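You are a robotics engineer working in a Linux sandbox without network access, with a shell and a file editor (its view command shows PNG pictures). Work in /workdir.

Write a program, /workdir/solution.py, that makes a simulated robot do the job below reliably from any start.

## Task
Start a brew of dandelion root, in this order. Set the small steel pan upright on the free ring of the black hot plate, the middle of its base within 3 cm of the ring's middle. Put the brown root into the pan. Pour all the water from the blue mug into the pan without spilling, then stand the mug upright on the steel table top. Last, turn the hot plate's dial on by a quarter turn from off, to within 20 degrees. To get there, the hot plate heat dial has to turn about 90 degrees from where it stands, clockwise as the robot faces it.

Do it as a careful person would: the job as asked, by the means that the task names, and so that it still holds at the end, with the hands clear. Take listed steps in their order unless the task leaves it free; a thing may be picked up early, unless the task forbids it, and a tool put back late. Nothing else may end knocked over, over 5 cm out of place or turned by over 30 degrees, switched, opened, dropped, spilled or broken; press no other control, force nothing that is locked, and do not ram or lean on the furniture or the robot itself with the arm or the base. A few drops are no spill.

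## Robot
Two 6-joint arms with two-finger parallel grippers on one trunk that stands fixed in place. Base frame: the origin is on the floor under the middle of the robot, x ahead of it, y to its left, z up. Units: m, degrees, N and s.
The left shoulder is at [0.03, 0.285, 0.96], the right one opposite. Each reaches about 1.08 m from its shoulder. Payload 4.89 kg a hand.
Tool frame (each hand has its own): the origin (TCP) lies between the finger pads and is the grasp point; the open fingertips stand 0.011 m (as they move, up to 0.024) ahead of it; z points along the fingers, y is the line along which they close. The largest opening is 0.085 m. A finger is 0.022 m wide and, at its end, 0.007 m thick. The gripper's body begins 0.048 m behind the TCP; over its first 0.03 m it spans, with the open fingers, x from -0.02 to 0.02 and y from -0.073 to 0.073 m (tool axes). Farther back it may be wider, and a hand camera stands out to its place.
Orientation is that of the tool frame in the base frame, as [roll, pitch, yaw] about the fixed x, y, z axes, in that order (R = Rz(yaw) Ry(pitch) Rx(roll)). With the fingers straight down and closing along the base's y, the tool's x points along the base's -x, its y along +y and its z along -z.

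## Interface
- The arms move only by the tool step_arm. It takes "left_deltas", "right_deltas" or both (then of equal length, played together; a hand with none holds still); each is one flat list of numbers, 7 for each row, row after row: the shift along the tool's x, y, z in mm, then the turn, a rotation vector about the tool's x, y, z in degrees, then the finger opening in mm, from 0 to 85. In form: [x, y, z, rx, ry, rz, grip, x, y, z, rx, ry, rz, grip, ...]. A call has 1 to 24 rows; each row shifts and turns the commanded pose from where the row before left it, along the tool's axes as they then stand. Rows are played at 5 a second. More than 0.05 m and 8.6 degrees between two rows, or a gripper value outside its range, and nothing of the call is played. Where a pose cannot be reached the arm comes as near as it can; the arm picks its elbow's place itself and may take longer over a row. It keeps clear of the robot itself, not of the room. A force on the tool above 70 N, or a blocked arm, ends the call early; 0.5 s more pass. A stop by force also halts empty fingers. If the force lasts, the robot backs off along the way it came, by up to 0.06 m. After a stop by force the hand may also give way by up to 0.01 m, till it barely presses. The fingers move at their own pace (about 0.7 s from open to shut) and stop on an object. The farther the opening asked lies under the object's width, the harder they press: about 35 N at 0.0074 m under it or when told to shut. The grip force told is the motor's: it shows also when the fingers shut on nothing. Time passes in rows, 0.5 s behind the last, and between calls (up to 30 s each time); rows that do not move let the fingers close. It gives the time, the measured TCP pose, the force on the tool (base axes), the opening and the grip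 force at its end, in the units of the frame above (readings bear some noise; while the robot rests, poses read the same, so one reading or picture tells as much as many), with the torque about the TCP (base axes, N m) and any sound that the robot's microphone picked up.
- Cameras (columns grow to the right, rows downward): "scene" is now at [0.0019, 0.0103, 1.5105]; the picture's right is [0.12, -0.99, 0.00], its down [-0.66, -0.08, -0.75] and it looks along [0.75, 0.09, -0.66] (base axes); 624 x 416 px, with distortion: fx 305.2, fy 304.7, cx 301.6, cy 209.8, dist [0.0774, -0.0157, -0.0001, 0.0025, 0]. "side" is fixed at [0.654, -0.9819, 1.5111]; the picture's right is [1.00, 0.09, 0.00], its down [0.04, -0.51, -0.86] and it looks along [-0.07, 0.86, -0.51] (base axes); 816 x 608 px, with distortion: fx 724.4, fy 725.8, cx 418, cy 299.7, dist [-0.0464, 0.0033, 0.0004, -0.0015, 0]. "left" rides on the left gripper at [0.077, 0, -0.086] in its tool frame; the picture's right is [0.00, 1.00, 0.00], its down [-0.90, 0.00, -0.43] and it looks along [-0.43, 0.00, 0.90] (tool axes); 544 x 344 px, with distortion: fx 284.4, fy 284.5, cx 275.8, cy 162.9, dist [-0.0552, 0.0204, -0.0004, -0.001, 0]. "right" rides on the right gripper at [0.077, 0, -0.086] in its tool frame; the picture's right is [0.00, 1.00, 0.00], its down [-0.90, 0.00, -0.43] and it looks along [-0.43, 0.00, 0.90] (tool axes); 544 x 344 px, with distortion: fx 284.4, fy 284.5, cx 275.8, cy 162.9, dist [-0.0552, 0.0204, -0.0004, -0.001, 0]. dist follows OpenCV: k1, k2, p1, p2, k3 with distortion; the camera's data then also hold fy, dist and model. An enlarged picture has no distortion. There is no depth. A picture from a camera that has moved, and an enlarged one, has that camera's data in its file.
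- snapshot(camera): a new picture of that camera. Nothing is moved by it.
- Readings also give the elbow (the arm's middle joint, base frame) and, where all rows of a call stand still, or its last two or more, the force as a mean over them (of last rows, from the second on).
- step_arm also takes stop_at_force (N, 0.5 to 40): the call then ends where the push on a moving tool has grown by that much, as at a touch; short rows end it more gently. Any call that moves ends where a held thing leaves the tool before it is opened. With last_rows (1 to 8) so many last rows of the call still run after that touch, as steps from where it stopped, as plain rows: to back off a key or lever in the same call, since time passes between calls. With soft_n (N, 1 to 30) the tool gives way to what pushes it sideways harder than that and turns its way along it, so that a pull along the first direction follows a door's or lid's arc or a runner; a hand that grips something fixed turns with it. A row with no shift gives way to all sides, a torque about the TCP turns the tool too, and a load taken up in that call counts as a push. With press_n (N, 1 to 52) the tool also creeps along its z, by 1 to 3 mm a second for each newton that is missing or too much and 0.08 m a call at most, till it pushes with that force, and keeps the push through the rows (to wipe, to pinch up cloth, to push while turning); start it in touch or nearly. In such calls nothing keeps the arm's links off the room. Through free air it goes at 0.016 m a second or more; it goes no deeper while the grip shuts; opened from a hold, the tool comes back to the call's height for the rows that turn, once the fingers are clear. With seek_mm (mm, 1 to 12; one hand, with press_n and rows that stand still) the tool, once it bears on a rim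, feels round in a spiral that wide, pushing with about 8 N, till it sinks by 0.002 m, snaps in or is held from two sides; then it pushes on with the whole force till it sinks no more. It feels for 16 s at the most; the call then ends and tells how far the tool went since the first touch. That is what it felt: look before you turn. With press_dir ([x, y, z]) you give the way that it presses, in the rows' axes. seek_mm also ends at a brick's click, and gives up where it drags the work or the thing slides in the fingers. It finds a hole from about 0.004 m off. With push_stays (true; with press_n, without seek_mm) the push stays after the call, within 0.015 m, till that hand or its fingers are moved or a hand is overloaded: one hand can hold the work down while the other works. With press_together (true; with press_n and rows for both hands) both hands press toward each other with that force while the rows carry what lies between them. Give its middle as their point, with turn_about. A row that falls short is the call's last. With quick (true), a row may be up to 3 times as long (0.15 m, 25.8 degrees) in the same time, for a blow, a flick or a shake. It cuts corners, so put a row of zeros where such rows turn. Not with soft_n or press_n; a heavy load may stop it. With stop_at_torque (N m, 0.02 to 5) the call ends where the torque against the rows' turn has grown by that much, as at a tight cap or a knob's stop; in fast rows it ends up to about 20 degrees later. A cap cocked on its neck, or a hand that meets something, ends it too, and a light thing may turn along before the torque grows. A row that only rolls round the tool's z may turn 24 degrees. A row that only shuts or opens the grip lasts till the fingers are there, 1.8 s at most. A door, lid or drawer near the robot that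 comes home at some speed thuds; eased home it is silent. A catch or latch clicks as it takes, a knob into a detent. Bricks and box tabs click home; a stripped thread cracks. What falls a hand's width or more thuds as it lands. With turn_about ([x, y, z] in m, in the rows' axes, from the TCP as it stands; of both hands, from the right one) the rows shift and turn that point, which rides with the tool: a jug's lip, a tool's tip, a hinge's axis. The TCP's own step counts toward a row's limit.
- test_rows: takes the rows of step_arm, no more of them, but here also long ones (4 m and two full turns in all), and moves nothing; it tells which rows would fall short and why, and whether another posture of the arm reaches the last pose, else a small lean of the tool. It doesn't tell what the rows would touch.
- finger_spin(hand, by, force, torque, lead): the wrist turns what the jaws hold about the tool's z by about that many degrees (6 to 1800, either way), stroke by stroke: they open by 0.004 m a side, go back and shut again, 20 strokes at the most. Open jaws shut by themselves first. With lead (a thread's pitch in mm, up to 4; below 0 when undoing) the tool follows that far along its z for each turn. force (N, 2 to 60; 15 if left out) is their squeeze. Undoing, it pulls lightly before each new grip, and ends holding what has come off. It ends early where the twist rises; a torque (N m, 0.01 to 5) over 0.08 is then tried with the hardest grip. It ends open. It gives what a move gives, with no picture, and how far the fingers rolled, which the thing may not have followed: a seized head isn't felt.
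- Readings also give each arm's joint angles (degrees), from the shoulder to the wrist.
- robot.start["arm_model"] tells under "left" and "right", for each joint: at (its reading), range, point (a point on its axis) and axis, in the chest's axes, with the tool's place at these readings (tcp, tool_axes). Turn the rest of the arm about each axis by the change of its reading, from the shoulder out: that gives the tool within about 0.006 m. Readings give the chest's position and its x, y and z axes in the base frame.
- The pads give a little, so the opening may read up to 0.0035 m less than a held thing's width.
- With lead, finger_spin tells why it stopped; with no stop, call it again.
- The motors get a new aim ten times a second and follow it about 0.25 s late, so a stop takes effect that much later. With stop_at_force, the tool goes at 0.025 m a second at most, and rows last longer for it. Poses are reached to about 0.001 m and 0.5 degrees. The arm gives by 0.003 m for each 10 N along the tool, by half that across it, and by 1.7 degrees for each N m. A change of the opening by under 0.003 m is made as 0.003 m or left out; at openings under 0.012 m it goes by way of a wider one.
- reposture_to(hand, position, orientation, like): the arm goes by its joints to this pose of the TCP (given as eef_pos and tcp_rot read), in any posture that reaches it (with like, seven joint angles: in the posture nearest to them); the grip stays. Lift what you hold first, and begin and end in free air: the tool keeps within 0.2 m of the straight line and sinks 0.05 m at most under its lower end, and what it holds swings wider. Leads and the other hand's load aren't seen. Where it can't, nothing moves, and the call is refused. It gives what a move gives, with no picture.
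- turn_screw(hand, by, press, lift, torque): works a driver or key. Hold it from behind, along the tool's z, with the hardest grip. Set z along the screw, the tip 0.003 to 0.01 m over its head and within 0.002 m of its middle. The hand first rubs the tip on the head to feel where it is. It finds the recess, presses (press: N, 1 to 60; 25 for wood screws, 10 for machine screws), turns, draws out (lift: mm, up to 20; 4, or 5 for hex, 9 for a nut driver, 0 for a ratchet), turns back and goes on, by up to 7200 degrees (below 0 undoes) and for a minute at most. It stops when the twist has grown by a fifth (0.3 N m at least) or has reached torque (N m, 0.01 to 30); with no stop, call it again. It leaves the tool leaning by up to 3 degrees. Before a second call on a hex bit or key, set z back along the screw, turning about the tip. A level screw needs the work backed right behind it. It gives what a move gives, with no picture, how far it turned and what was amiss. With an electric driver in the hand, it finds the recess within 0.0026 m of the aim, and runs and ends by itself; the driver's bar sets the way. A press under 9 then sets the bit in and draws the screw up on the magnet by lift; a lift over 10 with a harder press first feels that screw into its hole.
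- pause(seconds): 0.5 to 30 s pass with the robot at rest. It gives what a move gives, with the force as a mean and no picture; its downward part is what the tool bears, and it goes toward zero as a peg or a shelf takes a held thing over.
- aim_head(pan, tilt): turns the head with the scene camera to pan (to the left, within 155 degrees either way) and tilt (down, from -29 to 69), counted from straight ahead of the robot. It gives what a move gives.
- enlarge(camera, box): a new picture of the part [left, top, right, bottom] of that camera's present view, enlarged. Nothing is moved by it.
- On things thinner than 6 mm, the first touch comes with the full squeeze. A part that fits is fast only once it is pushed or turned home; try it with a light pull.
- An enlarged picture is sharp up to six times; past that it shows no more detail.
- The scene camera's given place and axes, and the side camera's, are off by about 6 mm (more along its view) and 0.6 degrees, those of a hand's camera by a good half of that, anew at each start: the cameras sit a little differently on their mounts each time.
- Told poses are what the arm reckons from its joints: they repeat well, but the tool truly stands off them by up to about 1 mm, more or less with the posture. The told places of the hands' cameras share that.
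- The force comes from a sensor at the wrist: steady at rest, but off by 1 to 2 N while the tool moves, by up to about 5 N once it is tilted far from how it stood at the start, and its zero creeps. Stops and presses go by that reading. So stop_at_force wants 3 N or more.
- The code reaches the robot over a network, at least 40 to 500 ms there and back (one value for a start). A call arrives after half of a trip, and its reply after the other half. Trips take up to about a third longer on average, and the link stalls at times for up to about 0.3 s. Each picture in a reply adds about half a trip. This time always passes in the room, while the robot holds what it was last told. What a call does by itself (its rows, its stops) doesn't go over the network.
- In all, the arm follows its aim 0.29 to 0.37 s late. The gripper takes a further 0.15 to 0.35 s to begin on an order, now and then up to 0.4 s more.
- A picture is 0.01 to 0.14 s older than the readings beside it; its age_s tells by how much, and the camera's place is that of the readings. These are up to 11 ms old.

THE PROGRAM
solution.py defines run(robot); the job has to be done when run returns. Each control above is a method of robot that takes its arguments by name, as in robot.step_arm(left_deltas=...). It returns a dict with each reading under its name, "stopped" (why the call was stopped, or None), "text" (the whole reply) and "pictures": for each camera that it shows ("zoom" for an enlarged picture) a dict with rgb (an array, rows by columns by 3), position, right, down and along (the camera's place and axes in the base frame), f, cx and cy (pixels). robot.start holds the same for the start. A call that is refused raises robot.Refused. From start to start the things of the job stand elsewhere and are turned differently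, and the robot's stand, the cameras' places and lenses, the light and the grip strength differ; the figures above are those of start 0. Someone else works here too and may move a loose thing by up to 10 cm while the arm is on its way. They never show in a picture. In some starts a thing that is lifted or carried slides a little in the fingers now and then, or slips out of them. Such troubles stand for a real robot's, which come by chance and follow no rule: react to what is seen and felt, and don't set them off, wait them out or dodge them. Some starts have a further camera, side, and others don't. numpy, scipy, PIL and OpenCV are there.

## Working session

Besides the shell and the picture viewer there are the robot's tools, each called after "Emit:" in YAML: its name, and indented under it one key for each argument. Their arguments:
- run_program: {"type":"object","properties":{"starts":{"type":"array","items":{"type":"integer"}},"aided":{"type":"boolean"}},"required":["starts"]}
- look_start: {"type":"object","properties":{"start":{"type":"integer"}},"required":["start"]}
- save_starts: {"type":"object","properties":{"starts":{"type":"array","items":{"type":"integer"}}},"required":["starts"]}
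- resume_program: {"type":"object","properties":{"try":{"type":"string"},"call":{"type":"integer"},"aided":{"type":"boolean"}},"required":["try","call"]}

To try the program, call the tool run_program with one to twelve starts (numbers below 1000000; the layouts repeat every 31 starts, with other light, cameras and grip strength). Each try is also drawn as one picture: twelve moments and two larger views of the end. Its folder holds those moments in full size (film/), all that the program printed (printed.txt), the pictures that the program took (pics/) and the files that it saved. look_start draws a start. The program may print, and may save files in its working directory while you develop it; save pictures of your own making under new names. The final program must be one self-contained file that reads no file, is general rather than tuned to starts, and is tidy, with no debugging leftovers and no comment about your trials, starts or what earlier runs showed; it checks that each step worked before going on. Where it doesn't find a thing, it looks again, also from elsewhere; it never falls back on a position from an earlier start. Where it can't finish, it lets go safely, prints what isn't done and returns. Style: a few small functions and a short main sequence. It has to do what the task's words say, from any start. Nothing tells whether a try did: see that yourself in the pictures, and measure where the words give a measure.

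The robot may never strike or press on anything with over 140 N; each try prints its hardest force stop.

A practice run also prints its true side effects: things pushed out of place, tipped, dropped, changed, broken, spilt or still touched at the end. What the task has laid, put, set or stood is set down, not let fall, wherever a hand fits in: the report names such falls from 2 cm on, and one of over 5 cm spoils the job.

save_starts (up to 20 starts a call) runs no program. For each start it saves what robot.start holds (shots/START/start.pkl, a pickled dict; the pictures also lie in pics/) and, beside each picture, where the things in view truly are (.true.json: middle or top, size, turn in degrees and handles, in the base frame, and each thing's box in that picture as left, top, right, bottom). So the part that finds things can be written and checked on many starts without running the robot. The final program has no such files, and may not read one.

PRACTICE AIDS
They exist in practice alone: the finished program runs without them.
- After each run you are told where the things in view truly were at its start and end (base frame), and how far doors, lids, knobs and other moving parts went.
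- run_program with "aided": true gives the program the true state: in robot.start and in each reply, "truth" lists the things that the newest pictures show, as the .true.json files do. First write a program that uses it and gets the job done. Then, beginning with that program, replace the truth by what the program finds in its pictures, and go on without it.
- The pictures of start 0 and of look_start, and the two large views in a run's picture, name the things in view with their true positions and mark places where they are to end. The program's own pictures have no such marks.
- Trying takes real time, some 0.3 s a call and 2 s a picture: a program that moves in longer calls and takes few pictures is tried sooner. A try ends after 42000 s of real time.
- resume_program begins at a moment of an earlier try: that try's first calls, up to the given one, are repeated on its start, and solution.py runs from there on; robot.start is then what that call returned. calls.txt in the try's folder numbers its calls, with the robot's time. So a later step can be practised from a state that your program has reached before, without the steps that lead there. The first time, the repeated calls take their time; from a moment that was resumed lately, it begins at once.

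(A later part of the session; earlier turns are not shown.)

Emit:
run_program:
  starts: [90,98,102,103,104,105,106,107,108,109,110,111]
  aided: true

```text
start 90: the program ran to its end; ended at 227 s after 98 calls; force stops 0; side effects: none; picture: runs/094_start90/film.png
truly, at the start (base frame, m): milk pan middle [0.922, -0.019, 0.949], turned 180.0 degrees; hot plate top [0.865, -0.25, 0.965], turned -90.0 degrees; dandelion root middle [0.731, -0.01, 0.908], turned -90.0 degrees; enamel mug middle [0.63, 0.23, 0.94], turned -101.0 degrees; cooking table top top [0.874, 0.1, 0.9], turned -90.0 degrees; hot plate heat dial middle [0.669, -0.33, 0.937], turned to 210.0 degrees (shut 210.0, open 0.0); mini oven temperature dial middle [0.733, 0.219, 1.092], turned to -0.0 degrees (shut 0.0, open 270.0)
truly, at the end (base frame, m): milk pan middle [0.826, -0.314, 1.014], turned -117.0 degrees; hot plate top [0.865, -0.25, 0.965], turned -90.0 degrees; dandelion root middle [0.882, -0.243, 1.011], turned -97.0 degrees; pan top [0.863, -0.248, 0.97], turned -117.0 degrees; enamel mug middle [0.677, 0.033, 0.94], turned -173.0 degrees; cooking table top top [0.874, 0.1, 0.9], turned -90.0 degrees; hot plate heat dial middle [0.668, -0.329, 0.937], turned to 119.8 degrees (shut 210.0, open 0.0)
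truly, parts that move: hot plate heat dial turns from 210 (shut) to 0 (open) degrees: 210 at the start, 119.8 to 210 on the way, 119.8 at the end; mini oven temperature dial turns from 0 (shut) to 270 (open) degrees: -0 at the start, -0 to -0 on the way, -0 at the end; mini oven timer dial turns from 0 (shut) to 270 (open) degrees: -0 at the start, -0 to -0 on the way, -0 at the end; mini oven door turns from 0 (shut) to 88 (open) degrees: -0 at the start, -0 to -0 on the way, -0 at the end

start 98: the program ran to its end; ended at 198 s after 102 calls; force stops 0; side effects: none; picture: runs/094_start98/film.png
truly, at the start (base frame, m): milk pan middle [0.89, 0.038, 0.949], turned 180.0 degrees; hot plate top [0.865, -0.25, 0.965], turned -90.0 degrees; dandelion root middle [0.637, -0.164, 0.908], turned -105.0 degrees; enamel mug middle [0.65, 0.115, 0.94], turned 90.0 degrees; cooking table top top [0.874, 0.1, 0.9], turned -90.0 degrees; hot plate heat dial middle [0.669, -0.33, 0.937], turned to 210.0 degrees (shut 210.0, open 0.0); mini oven temperature dial middle [0.733, 0.219, 1.092], turned to -0.0 degrees (shut 0.0, open 270.0); mini oven timer dial middle [0.733, 0.219, 0.994], turned to -0.0 degrees (shut 0.0, open 270.0); mini oven door middle [0.747, 0.439, 1.043], turned to -0.0 degrees (shut 0.0, open 88.0)
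truly, at the end (base frame, m): milk pan middle [0.829, -0.31, 1.014], turned -117.0 degrees; hot plate top [0.865, -0.25, 0.965], turned -90.0 degrees; dandelion root middle [0.879, -0.237, 1.004], turned -57.0 degrees; pan top [0.867, -0.245, 0.97], turned -117.0 degrees; enamel mug middle [0.711, 0.036, 0.94], turned 4.0 degrees; cooking table top top [0.874, 0.1, 0.9], turned -90.0 degrees; hot plate heat dial middle [0.668, -0.329, 0.937], turned to 119.8 degrees (shut 210.0, open 0.0)
truly, parts that move: hot plate heat dial turns from 210 (shut) to 0 (open) degrees: 210 at the start, 119.8 to 210 on the way, 119.8 at the end; mini oven temperature dial turns from 0 (shut) to 270 (open) degrees: -0 at the start, -0 to -0 on the way, -0 at the end; mini oven timer dial turns from 0 (shut) to 270 (open) degrees: -0 at the start, -0 to -0 on the way, -0 at the end; mini oven door turns from 0 (shut) to 88 (open) degrees: -0 at the start, -0 to -0 on the way, -0 at the end; kettle lid turns from 0 (shut) to 82 (open) degrees: -0 at the start, -0 to -0 on the way, -0 at the end; kettle switch turns from 0 (shut) to 14 (open) degrees: 0 at the start, 0 to 0 on the way, 0 at the end
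the pan seems to have been moved. I'll try again.

start 102: the program ran to its end; ended at 196 s after 97 calls; force stops 0; side effects: none; picture: runs/094_start102/film.png
truly, at the start (base frame, m): milk pan middle [0.9, 0.061, 0.949], turned 180.0 degrees; hot plate top [0.865, -0.2, 0.965], turned -90.0 degrees; dandelion root middle [0.594, -0.137, 0.908], turned -90.0 degrees; enamel mug middle [0.65, 0.165, 0.94], turned 90.0 degrees; cooking table top top [0.874, 0.15, 0.9], turned -90.0 degrees; hot plate heat dial middle [0.669, -0.28, 0.937], turned to 210.0 degrees (shut 210.0, open 0.0); mini oven temperature dial middle [0.733, 0.268, 1.092], turned to -0.0 degrees (shut 0.0, open 270.0)
truly, at the end (base frame, m): milk pan middle [0.827, -0.253, 1.014], turned -124.0 degrees; hot plate top [0.865, -0.2, 0.965], turned -90.0 degrees; dandelion root middle [0.888, -0.192, 1.007], turned 81.0 degrees; pan top [0.872, -0.193, 0.97], turned -124.0 degrees; enamel mug middle [0.682, 0.091, 0.94], turned 161.0 degrees; cooking table top top [0.874, 0.15, 0.9], turned -90.0 degrees; hot plate heat dial middle [0.669, -0.28, 0.937], turned to 118.9 degrees (shut 210.0, open 0.0)
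truly, parts that move: hot plate heat dial turns from 210 (shut) to 0 (open) degrees: 210 at the start, 118.9 to 210 on the way, 118.9 at the end; mini oven temperature dial turns from 0 (shut) to 270 (open) degrees: -0 at the start, -0 to -0 on the way, -0 at the end; mini oven timer dial turns from 0 (shut) to 270 (open) degrees: -0 at the start, -0 to -0 on the way, -0 at the end; kettle lid turns from 0 (shut) to 82 (open) degrees: -0 at the start, -0 to -0 on the way, -0 at the end; mini oven door turns from 0 (shut) to 88 (open) degrees: -0 at the start, -0 to -0 on the way, -0 at the end; kettle switch turns from 0 (shut) to 14 (open) degrees: 0 at the start, 0 to 0 on the way, 0 at the end

start 103: the program ran to its end; ended at 203 s after 97 calls; force stops 0; side effects: spilled 8 ml or g; something was spilt; picture: runs/094_start103/film.png
truly, at the start (base frame, m): milk pan middle [0.887, 0.096, 0.949], turned 180.0 degrees; hot plate top [0.865, -0.25, 0.965], turned -90.0 degrees; dandelion root middle [0.654, -0.039, 0.908], turned -135.0 degrees; enamel mug middle [0.657, 0.141, 0.94], turned -71.0 degrees; cooking table top top [0.874, 0.1, 0.9], turned -90.0 degrees; hot plate heat dial middle [0.669, -0.33, 0.937], turned to 210.0 degrees (shut 210.0, open 0.0); mini oven temperature dial middle [0.733, 0.219, 1.092], turned to -0.0 degrees (shut 0.0, open 270.0); mini oven timer dial middle [0.733, 0.219, 0.994], turned to -0.0 degrees (shut 0.0, open 270.0)
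truly, at the end (base frame, m): milk pan middle [0.868, -0.174, 1.014], turned 90.0 degrees; hot plate top [0.866, -0.25, 0.965], turned -90.0 degrees; dandelion root middle [0.89, -0.249, 1.012], turned -112.0 degrees; pan top [0.864, -0.249, 0.97], turned 90.0 degrees; enamel mug middle [0.718, 0.036, 0.94], turned 2.0 degrees; cooking table top top [0.874, 0.1, 0.9], turned -90.0 degrees; hot plate heat dial middle [0.67, -0.33, 0.937], turned to 119.6 degrees (shut 210.0, open 0.0)
truly, parts that move: hot plate heat dial turns from 210 (shut) to 0 (open) degrees: 210 at the start, 119.6 to 210 on the way, 119.6 at the end; mini oven temperature dial turns from 0 (shut) to 270 (open) degrees: -0 at the start, -0 to -0 on the way, -0 at the end; mini oven timer dial turns from 0 (shut) to 270 (open) degrees: -0 at the start, -0 to -0 on the way, -0 at the end; mini oven door turns from 0 (shut) to 88 (open) degrees: -0 at the start, -0 to -0 on the way, -0 at the end; kettle lid turns from 0 (shut) to 82 (open) degrees: -0 at the start, -0 to -0 on the way, -0 at the end; kettle switch turns from 0 (shut) to 14 (open) degrees: 0 at the start, 0 to 0 on the way, 0 at the end

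start 104: the program ran to its end; ended at 269 s after 118 calls; force stops 0; side effects: none; picture: runs/094_start104/film.png
truly, at the start (base frame, m): milk pan middle [0.808, 0.102, 0.949], turned 180.0 degrees; hot plate top [0.815, -0.2, 0.965], turned -90.0 degrees; dandelion root middle [0.571, -0.038, 0.908], turned 91.0 degrees; enamel mug middle [0.577, 0.181, 0.94], turned 179.0 degrees; cooking table top top [0.824, 0.15, 0.9], turned -90.0 degrees; hot plate heat dial middle [0.619, -0.28, 0.937], turned to 210.0 degrees (shut 210.0, open 0.0); mini oven temperature dial middle [0.683, 0.268, 1.092], turned to -0.0 degrees (shut 0.0, open 270.0); mini oven timer dial middle [0.683, 0.268, 0.994], turned to -0.0 degrees (shut 0.0, open 270.0); mini oven door middle [0.697, 0.489, 1.043], turned to -0.0 degrees (shut 0.0, open 88.0)
truly, at the end (base frame, m): milk pan middle [0.775, -0.256, 1.014], turned -125.0 degrees; hot plate top [0.815, -0.2, 0.965], turned -90.0 degrees; dandelion root middle [0.847, -0.198, 1.014], turned 113.0 degrees; pan top [0.82, -0.196, 0.97], turned -125.0 degrees; enamel mug middle [0.637, 0.093, 0.94], turned 150.0 degrees; cooking table top top [0.824, 0.15, 0.9], turned -90.0 degrees; hot plate heat dial middle [0.619, -0.28, 0.937], turned to 120.1 degrees (shut 210.0, open 0.0)
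truly, parts that move: hot plate heat dial turns from 210 (shut) to 0 (open) degrees: 210 at the start, 120.1 to 210 on the way, 120.1 at the end; mini oven temperature dial turns from 0 (shut) to 270 (open) degrees: -0 at the start, -0 to -0 on the way, -0 at the end; mini oven timer dial turns from 0 (shut) to 270 (open) degrees: -0 at the start, -0 to -0 on the way, -0 at the end; mini oven door turns from 0 (shut) to 88 (open) degrees: -0 at the start, -0 to -0 on the way, -0 at the end; kettle lid turns from 0 (shut) to 82 (open) degrees: -0 at the start, -0 to -0 on the way, -0 at the end; kettle switch turns from 0 (shut) to 14 (open) degrees: 0 at the start, 0 to 0 on the way, 0 at the end
the pan seems to have been moved. I'll try again.

start 105: the program ran to its end; ended at 205 s after 96 calls; force stops 0; side effects: root broken; picture: runs/094_start105/film.png
truly, at the start (base frame, m): milk pan middle [0.806, 0.16, 0.949], turned 180.0 degrees; hot plate top [0.815, -0.15, 0.965], turned -90.0 degrees; dandelion root middle [0.586, -0.144, 0.908], turned 85.0 degrees; enamel mug middle [0.583, 0.103, 0.94], turned 0.0 degrees; cooking table top top [0.824, 0.2, 0.9], turned -90.0 degrees; hot plate heat dial middle [0.619, -0.23, 0.937], turned to 210.0 degrees (shut 210.0, open 0.0); mini oven temperature dial middle [0.683, 0.318, 1.092], turned to -0.0 degrees (shut 0.0, open 270.0); mini oven timer dial middle [0.683, 0.318, 0.994], turned to -0.0 degrees (shut 0.0, open 270.0)
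truly, at the end (base frame, m): milk pan middle [0.81, -0.077, 1.014], turned 96.0 degrees; hot plate top [0.816, -0.15, 0.965], turned -90.0 degrees; dandelion root middle [0.832, -0.147, 1.004], turned 92.0 degrees; pan top [0.814, -0.151, 0.97], turned 96.0 degrees; enamel mug middle [0.664, 0.123, 0.94], turned -11.0 degrees; cooking table top top [0.824, 0.2, 0.9], turned -90.0 degrees; hot plate heat dial middle [0.619, -0.229, 0.937], turned to 119.6 degrees (shut 210.0, open 0.0)
truly, parts that move: hot plate heat dial turns from 210 (shut) to 0 (open) degrees: 210 at the start, 119.6 to 210 on the way, 119.6 at the end; mini oven temperature dial turns from 0 (shut) to 270 (open) degrees: -0 at the start, -0 to -0 on the way, -0 at the end; mini oven timer dial turns from 0 (shut) to 270 (open) degrees: -0 at the start, -0 to -0 on the way, -0 at the end; mini oven door turns from 0 (shut) to 88 (open) degrees: -0 at the start, -0 to -0 on the way, -0 at the end; kettle switch turns from 0 (shut) to 14 (open) degrees: 0 at the start, 0 to 0 on the way, 0 at the end

start 106: the program ran to its end; ended at 202 s after 97 calls; force stops 0; side effects: none; picture: runs/094_start106/film.png
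truly, at the start (base frame, m): milk pan middle [0.702, 0.083, 0.949], turned 180.0 degrees; hot plate top [0.815, -0.25, 0.965], turned -90.0 degrees; dandelion root middle [0.57, -0.2, 0.908], turned 80.0 degrees; enamel mug middle [0.596, 0.261, 0.94], turned 119.0 degrees; cooking table top top [0.824, 0.1, 0.9], turned -90.0 degrees; hot plate heat dial middle [0.619, -0.33, 0.937], turned to 210.0 degrees (shut 210.0, open 0.0); mini oven temperature dial middle [0.683, 0.219, 1.092], turned to -0.0 degrees (shut 0.0, open 270.0); mini oven timer dial middle [0.683, 0.219, 0.994], turned to -0.0 degrees (shut 0.0, open 270.0)
truly, at the end (base frame, m): milk pan middle [0.807, -0.174, 1.014], turned 95.0 degrees; hot plate top [0.815, -0.25, 0.965], turned -90.0 degrees; dandelion root middle [0.827, -0.261, 1.013], turned 98.0 degrees; pan top [0.81, -0.249, 0.97], turned 95.0 degrees; enamel mug middle [0.639, 0.045, 0.94], turned 138.0 degrees; cooking table top top [0.824, 0.1, 0.9], turned -90.0 degrees; hot plate heat dial middle [0.619, -0.33, 0.937], turned to 119.4 degrees (shut 210.0, open 0.0)
truly, parts that move: hot plate heat dial turns from 210 (shut) to 0 (open) degrees: 210 at the start, 119.4 to 210 on the way, 119.4 at the end; mini oven temperature dial turns from 0 (shut) to 270 (open) degrees: -0 at the start, -0 to -0 on the way, -0 at the end; mini oven timer dial turns from 0 (shut) to 270 (open) degrees: -0 at the start, -0 to -0 on the way, -0 at the end; mini oven door turns from 0 (shut) to 88 (open) degrees: -0 at the start, -0 to -0 on the way, -0 at the end; kettle lid turns from 0 (shut) to 82 (open) degrees: -0 at the start, -0 to -0 on the way, -0 at the end; kettle switch turns from 0 (shut) to 14 (open) degrees: 0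 at the start, 0 to 0 on the way, 0 at the end

start 107: the program ran to its end; ended at 215 s after 105 calls; force stops 0; side effects: none; picture: runs/094_start107/film.png
truly, at the start (base frame, m): milk pan middle [0.716, -0.569, 0.949], turned 135.0 degrees; hot plate top [0.471, -0.753, 0.965], turned -135.0 degrees; dandelion root middle [0.439, -0.434, 0.908], turned 10.0 degrees; pan top [0.766, -0.624, 0.905], turned 135.0 degrees; enamel mug middle [0.679, -0.197, 0.94], turned -124.0 degrees; cooking table top top [0.724, -0.512, 0.9], turned -135.0 degrees; hot plate heat dial middle [0.275, -0.67, 0.937], turned to 210.0 degrees (shut 210.0, open 0.0); mini oven temperature dial middle [0.708, -0.328, 1.092], turned to -0.0 degrees (shut 0.0, open 270.0); hot plate middle [0.456, -0.739, 0.932], turned -135.0 degrees; mini oven timer dial middle [0.708, -0.328, 0.994], turned to -0.0 degrees (shut 0.0, open 270.0)
truly, at the end (base frame, m): milk pan middle [0.399, -0.767, 1.014], turned -166.0 degrees; hot plate top [0.471, -0.752, 0.965], turned -135.0 degrees; dandelion root middle [0.475, -0.773, 1.012], turned 31.0 degrees; pan top [0.472, -0.752, 0.97], turned -166.0 degrees; enamel mug middle [0.549, -0.45, 0.94], turned -100.0 degrees; cooking table top top [0.724, -0.512, 0.9], turned -135.0 degrees; hot plate heat dial middle [0.276, -0.669, 0.937], turned to 119.7 degrees (shut 210.0, open 0.0); hot plate middle [0.456, -0.738, 0.932], turned -135.0 degrees
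truly, parts that move: hot plate heat dial turns from 210 (shut) to 0 (open) degrees: 210 at the start, 119.7 to 210 on the way, 119.7 at the end; mini oven temperature dial turns from 0 (shut) to 270 (open) degrees: -0 at the start, -0 to -0 on the way, -0 at the end; mini oven timer dial turns from 0 (shut) to 270 (open) degrees: -0 at the start, -0 to -0 on the way, -0 at the end; mini oven door turns from 0 (shut) to 88 (open) degrees: -0 at the start, -0 to -0 on the way, -0 at the end
the pan seems to have been moved. I'll try again.

start 108: the program ran to its end; ended at 208 s after 99 calls; force stops 0; side effects: none; picture: runs/094_start108/film.png
truly, at the start (base frame, m): milk pan middle [0.819, 0.11, 0.949], turned 180.0 degrees; hot plate top [0.815, -0.15, 0.965], turned -90.0 degrees; dandelion root middle [0.576, 0.185, 0.908], turned 131.0 degrees; enamel mug middle [0.598, 0.328, 0.94], turned 42.0 degrees; cooking table top top [0.824, 0.2, 0.9], turned -90.0 degrees; hot plate heat dial middle [0.619, -0.23, 0.937], turned to 210.0 degrees (shut 210.0, open 0.0); mini oven temperature dial middle [0.683, 0.318, 1.092], turned to -0.0 degrees (shut 0.0, open 270.0); mini oven timer dial middle [0.683, 0.318, 0.994], turned to -0.0 degrees (shut 0.0, open 270.0); mini oven door middle [0.697, 0.539, 1.043], turned to -0.0 degrees (shut 0.0, open 88.0)
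truly, at the end (base frame, m): milk pan middle [0.806, -0.078, 1.014], turned 93.0 degrees; hot plate top [0.815, -0.15, 0.965], turned -90.0 degrees; dandelion root middle [0.821, -0.153, 1.005], turned 109.0 degrees; pan top [0.807, -0.153, 0.97], turned 93.0 degrees; enamel mug middle [0.651, 0.133, 0.94], turned 29.0 degrees; cooking table top top [0.824, 0.2, 0.9], turned -90.0 degrees; hot plate heat dial middle [0.619, -0.23, 0.937], turned to 120.7 degrees (shut 210.0, open 0.0)
truly, parts that move: hot plate heat dial turns from 210 (shut) to 0 (open) degrees: 210 at the start, 120.7 to 210 on the way, 120.7 at the end; mini oven temperature dial turns from 0 (shut) to 270 (open) degrees: -0 at the start, -0 to -0 on the way, -0 at the end; mini oven timer dial turns from 0 (shut) to 270 (open) degrees: -0 at the start, -0 to -0 on the way, -0 at the end; mini oven door turns from 0 (shut) to 88 (open) degrees: -0 at the start, -0 to -0 on the way, -0 at the end; kettle lid turns from 0 (shut) to 82 (open) degrees: -0 at the start, -0 to -0 on the way, -0 at the end; kettle switch turns from 0 (shut) to 14 (open) degrees: 0 at the start, 0 to 0 on the way, 0 at the end

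start 109: the program ran to its end; ended at 215 s after 96 calls; force stops 0; side effects: none; picture: runs/094_start109/film.png
truly, at the start (base frame, m): milk pan middle [0.863, 0.029, 0.949], turned 180.0 degrees; hot plate top [0.865, -0.2, 0.965], turned -90.0 degrees; dandelion root middle [0.627, -0.138, 0.908], turned 66.0 degrees; enamel mug middle [0.663, 0.297, 0.94], turned -84.0 degrees; cooking table top top [0.874, 0.15, 0.9], turned -90.0 degrees; hot plate heat dial middle [0.669, -0.28, 0.937], turned to 210.0 degrees (shut 210.0, open 0.0); mini oven temperature dial middle [0.733, 0.268, 1.092], turned to -0.0 degrees (shut 0.0, open 270.0); mini oven timer dial middle [0.733, 0.268, 0.994], turned to -0.0 degrees (shut 0.0, open 270.0)
truly, at the end (base frame, m): milk pan middle [0.82, -0.267, 1.014], turned -119.0 degrees; hot plate top [0.865, -0.2, 0.965], turned -90.0 degrees; dandelion root middle [0.884, -0.208, 1.008], turned 65.0 degrees; pan top [0.859, -0.204, 0.97], turned -119.0 degrees; enamel mug middle [0.687, 0.074, 0.94], turned -148.0 degrees; cooking table top top [0.874, 0.15, 0.9], turned -90.0 degrees; hot plate heat dial middle [0.669, -0.281, 0.937], turned to 120.0 degrees (shut 210.0, open 0.0)
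truly, parts that move: hot plate heat dial turns from 210 (shut) to 0 (open) degrees: 210 at the start, 120 to 210 on the way, 120 at the end; mini oven temperature dial turns from 0 (shut) to 270 (open) degrees: -0 at the start, -0 to -0 on the way, -0 at the end; mini oven timer dial turns from 0 (shut) to 270 (open) degrees: -0 at the start, -0 to -0 on the way, -0 at the end; mini oven door turns from 0 (shut) to 88 (open) degrees: -0 at the start, -0 to -0 on the way, -0 at the end; kettle lid turns from 0 (shut) to 82 (open) degrees: -0 at the start, -0 to -0 on the way, -0 at the end; kettle switch turns from 0 (shut) to 14 (open) degrees: 0 at the start, 0 to 0 on the way, 0 at the end

start 110: the program ran to its end; ended at 191 s after 97 calls; force stops 0; side effects: spilled 17 ml or g; something was spilt; picture: runs/094_start110/film.png
truly, at the start (base frame, m): milk pan middle [0.907, 0.086, 0.949], turned 180.0 degrees; hot plate top [0.865, -0.2, 0.965], turned -90.0 degrees; dandelion root middle [0.599, -0.06, 0.908], turned -85.0 degrees; enamel mug middle [0.648, 0.373, 0.94], turned 8.0 degrees; cooking table top top [0.874, 0.15, 0.9], turned -90.0 degrees; hot plate heat dial middle [0.669, -0.28, 0.937], turned to 210.0 degrees (shut 210.0, open 0.0)
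truly, at the end (base frame, m): milk pan middle [0.862, -0.144, 1.014], turned 91.0 degrees; hot plate top [0.865, -0.201, 0.965], turned -90.0 degrees; dandelion root middle [0.879, -0.215, 1.012], turned -109.0 degrees; pan top [0.86, -0.219, 0.97], turned 91.0 degrees; enamel mug middle [0.707, 0.085, 0.94], turned 11.0 degrees; cooking table top top [0.874, 0.15, 0.9], turned -90.0 degrees; hot plate heat dial middle [0.669, -0.281, 0.937], turned to 119.9 degrees (shut 210.0, open 0.0)
truly, parts that move: hot plate heat dial turns from 210 (shut) to 0 (open) degrees: 210 at the start, 119.9 to 210 on the way, 119.9 at the end; mini oven temperature dial turns from 0 (shut) to 270 (open) degrees: -0 at the start, -0 to -0 on the way, -0 at the end; mini oven timer dial turns from 0 (shut) to 270 (open) degrees: -0 at the start, -0 to -0 on the way, -0 at the end; mini oven door turns from 0 (shut) to 88 (open) degrees: -0 at the start, -0 to -0 on the way, -0 at the end; kettle lid turns from 0 (shut) to 82 (open) degrees: -0 at the start, -0 to -0 on the way, -0 at the end; kettle switch turns from 0 (shut) to 14 (open) degrees: 0 at the start, 0 to 0 on the way, 0 at the end

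start 111: the program ran to its end; ended at 192 s after 99 calls; force stops 0; side effects: none; picture: runs/094_start111/film.png
truly, at the start (base frame, m): milk pan middle [0.765, 0.19, 0.949], turned 180.0 degrees; hot plate top [0.815, -0.15, 0.965], turned -90.0 degrees; dandelion root middle [0.564, -0.027, 0.908], turned -95.0 degrees; pan top [0.84, 0.187, 0.905], turned 180.0 degrees; enamel mug middle [0.589, 0.38, 0.94], turned -127.0 degrees; hot plate heat dial middle [0.619, -0.23, 0.937], turned to 210.0 degrees (shut 210.0, open 0.0); mini oven temperature dial middle [0.683, 0.318, 1.092], turned to -0.0 degrees (shut 0.0, open 270.0); mini oven timer dial middle [0.683, 0.318, 0.994], turned to -0.0 degrees (shut 0.0, open 270.0); mini oven door middle [0.697, 0.539, 1.043], turned to -0.0 degrees (shut 0.0, open 88.0)
truly, at the end (base frame, m): milk pan middle [0.776, -0.208, 1.014], turned -122.0 degrees; hot plate top [0.815, -0.15, 0.965], turned -90.0 degrees; dandelion root middle [0.837, -0.138, 1.004], turned -63.0 degrees; pan top [0.819, -0.147, 0.97], turned -122.0 degrees; enamel mug middle [0.629, 0.122, 0.94], turned -168.0 degrees; cooking table top top [0.824, 0.2, 0.9], turned -90.0 degrees; hot plate heat dial middle [0.619, -0.23, 0.937], turned to 119.7 degrees (shut 210.0, open 0.0)
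truly, parts that move: hot plate heat dial turns from 210 (shut) to 0 (open) degrees: 210 at the start, 119.7 to 210 on the way, 119.7 at the end; mini oven temperature dial turns from 0 (shut) to 270 (open) degrees: -0 at the start, -0 to -0 on the way, -0 at the end; mini oven timer dial turns from 0 (shut) to 270 (open) degrees: -0 at the start, -0 to -0 on the way, -0 at the end; mini oven door turns from 0 (shut) to 88 (open) degrees: -0 at the start, -0 to -0 on the way, -0 at the end; kettle lid turns from 0 (shut) to 82 (open) degrees: -0 at the start, -0 to -0 on the way, -0 at the end; kettle switch turns from 0 (shut) to 14 (open) degrees: 0 at the start, 0 to 0 on the way, 0 at the end
```

```bash
cd /workdir && ls && ls dev && wc -l dev/p_*.py && ls runs | tail -20
```

```text
__pycache__
dev
pics
runs
shots
solution.py
start0
base.py
build.sh
dbg.sh
e_base.py
e_conf.py
e_geo.py
e_grip.py
e_h2.py
e_h3.py
e_h4.py
e_h5.py
e_h6.py
e_h7.py
e_h8.py
e_held.py
e_hp.py
e_hp2.py
e_lip.py
e_mask.py
e_pan.py
e_pan2.py
e_plate.py
e_prof.py
e_puddle.py
e_rep.py
e_rest.py
e_rip.py
e_root.py
e_show.py
e_show2.py
e_show3.py
e_ves.py
k34.py
k48.py
logs.py
m1.jpg
m2.jpg
mk_look.py
mk_spill.py
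mont.py
old_core.py
old_job.py
old_plan.py
p_core.py
p_debug.py
p_hand0.py
p_job.py
p_plan.py
p_see.py
p_stub.py
t_clear.py
t_feas.py
t_ik.py
t_mock.py
t_plan.py
t_pour.py
t_route.py
t_why.py
table.py
table2.py
tools.py
x_carry.py
x_carry2.py
x_carry3.py
x_carry4.py
x_exact.py
x_look.py
x_mk.py
x_mk2.py
x_pour.py
x_pre.py
x_pre2.py
x_pre3.py
x_q.py
x_root.py
x_spill.py
x_spill2.py
x_y.sh
x_z.sh
xm.py
xq.sh
xs.sh
  256 dev/p_core.py
   61 dev/p_debug.py
   42 dev/p_hand0.py
  387 dev/p_job.py
  192 dev/p_plan.py
  281 dev/p_see.py
   23 dev/p_stub.py
 1242 total
086_start90
087_start90
088_start90
089_start90
090_start90
091_start90
092_start90
093_start90
094_start102
094_start103
094_start104
094_start105
094_start106
094_start107
094_start108
094_start109
094_start110
094_start111
094_start90
094_start98
```

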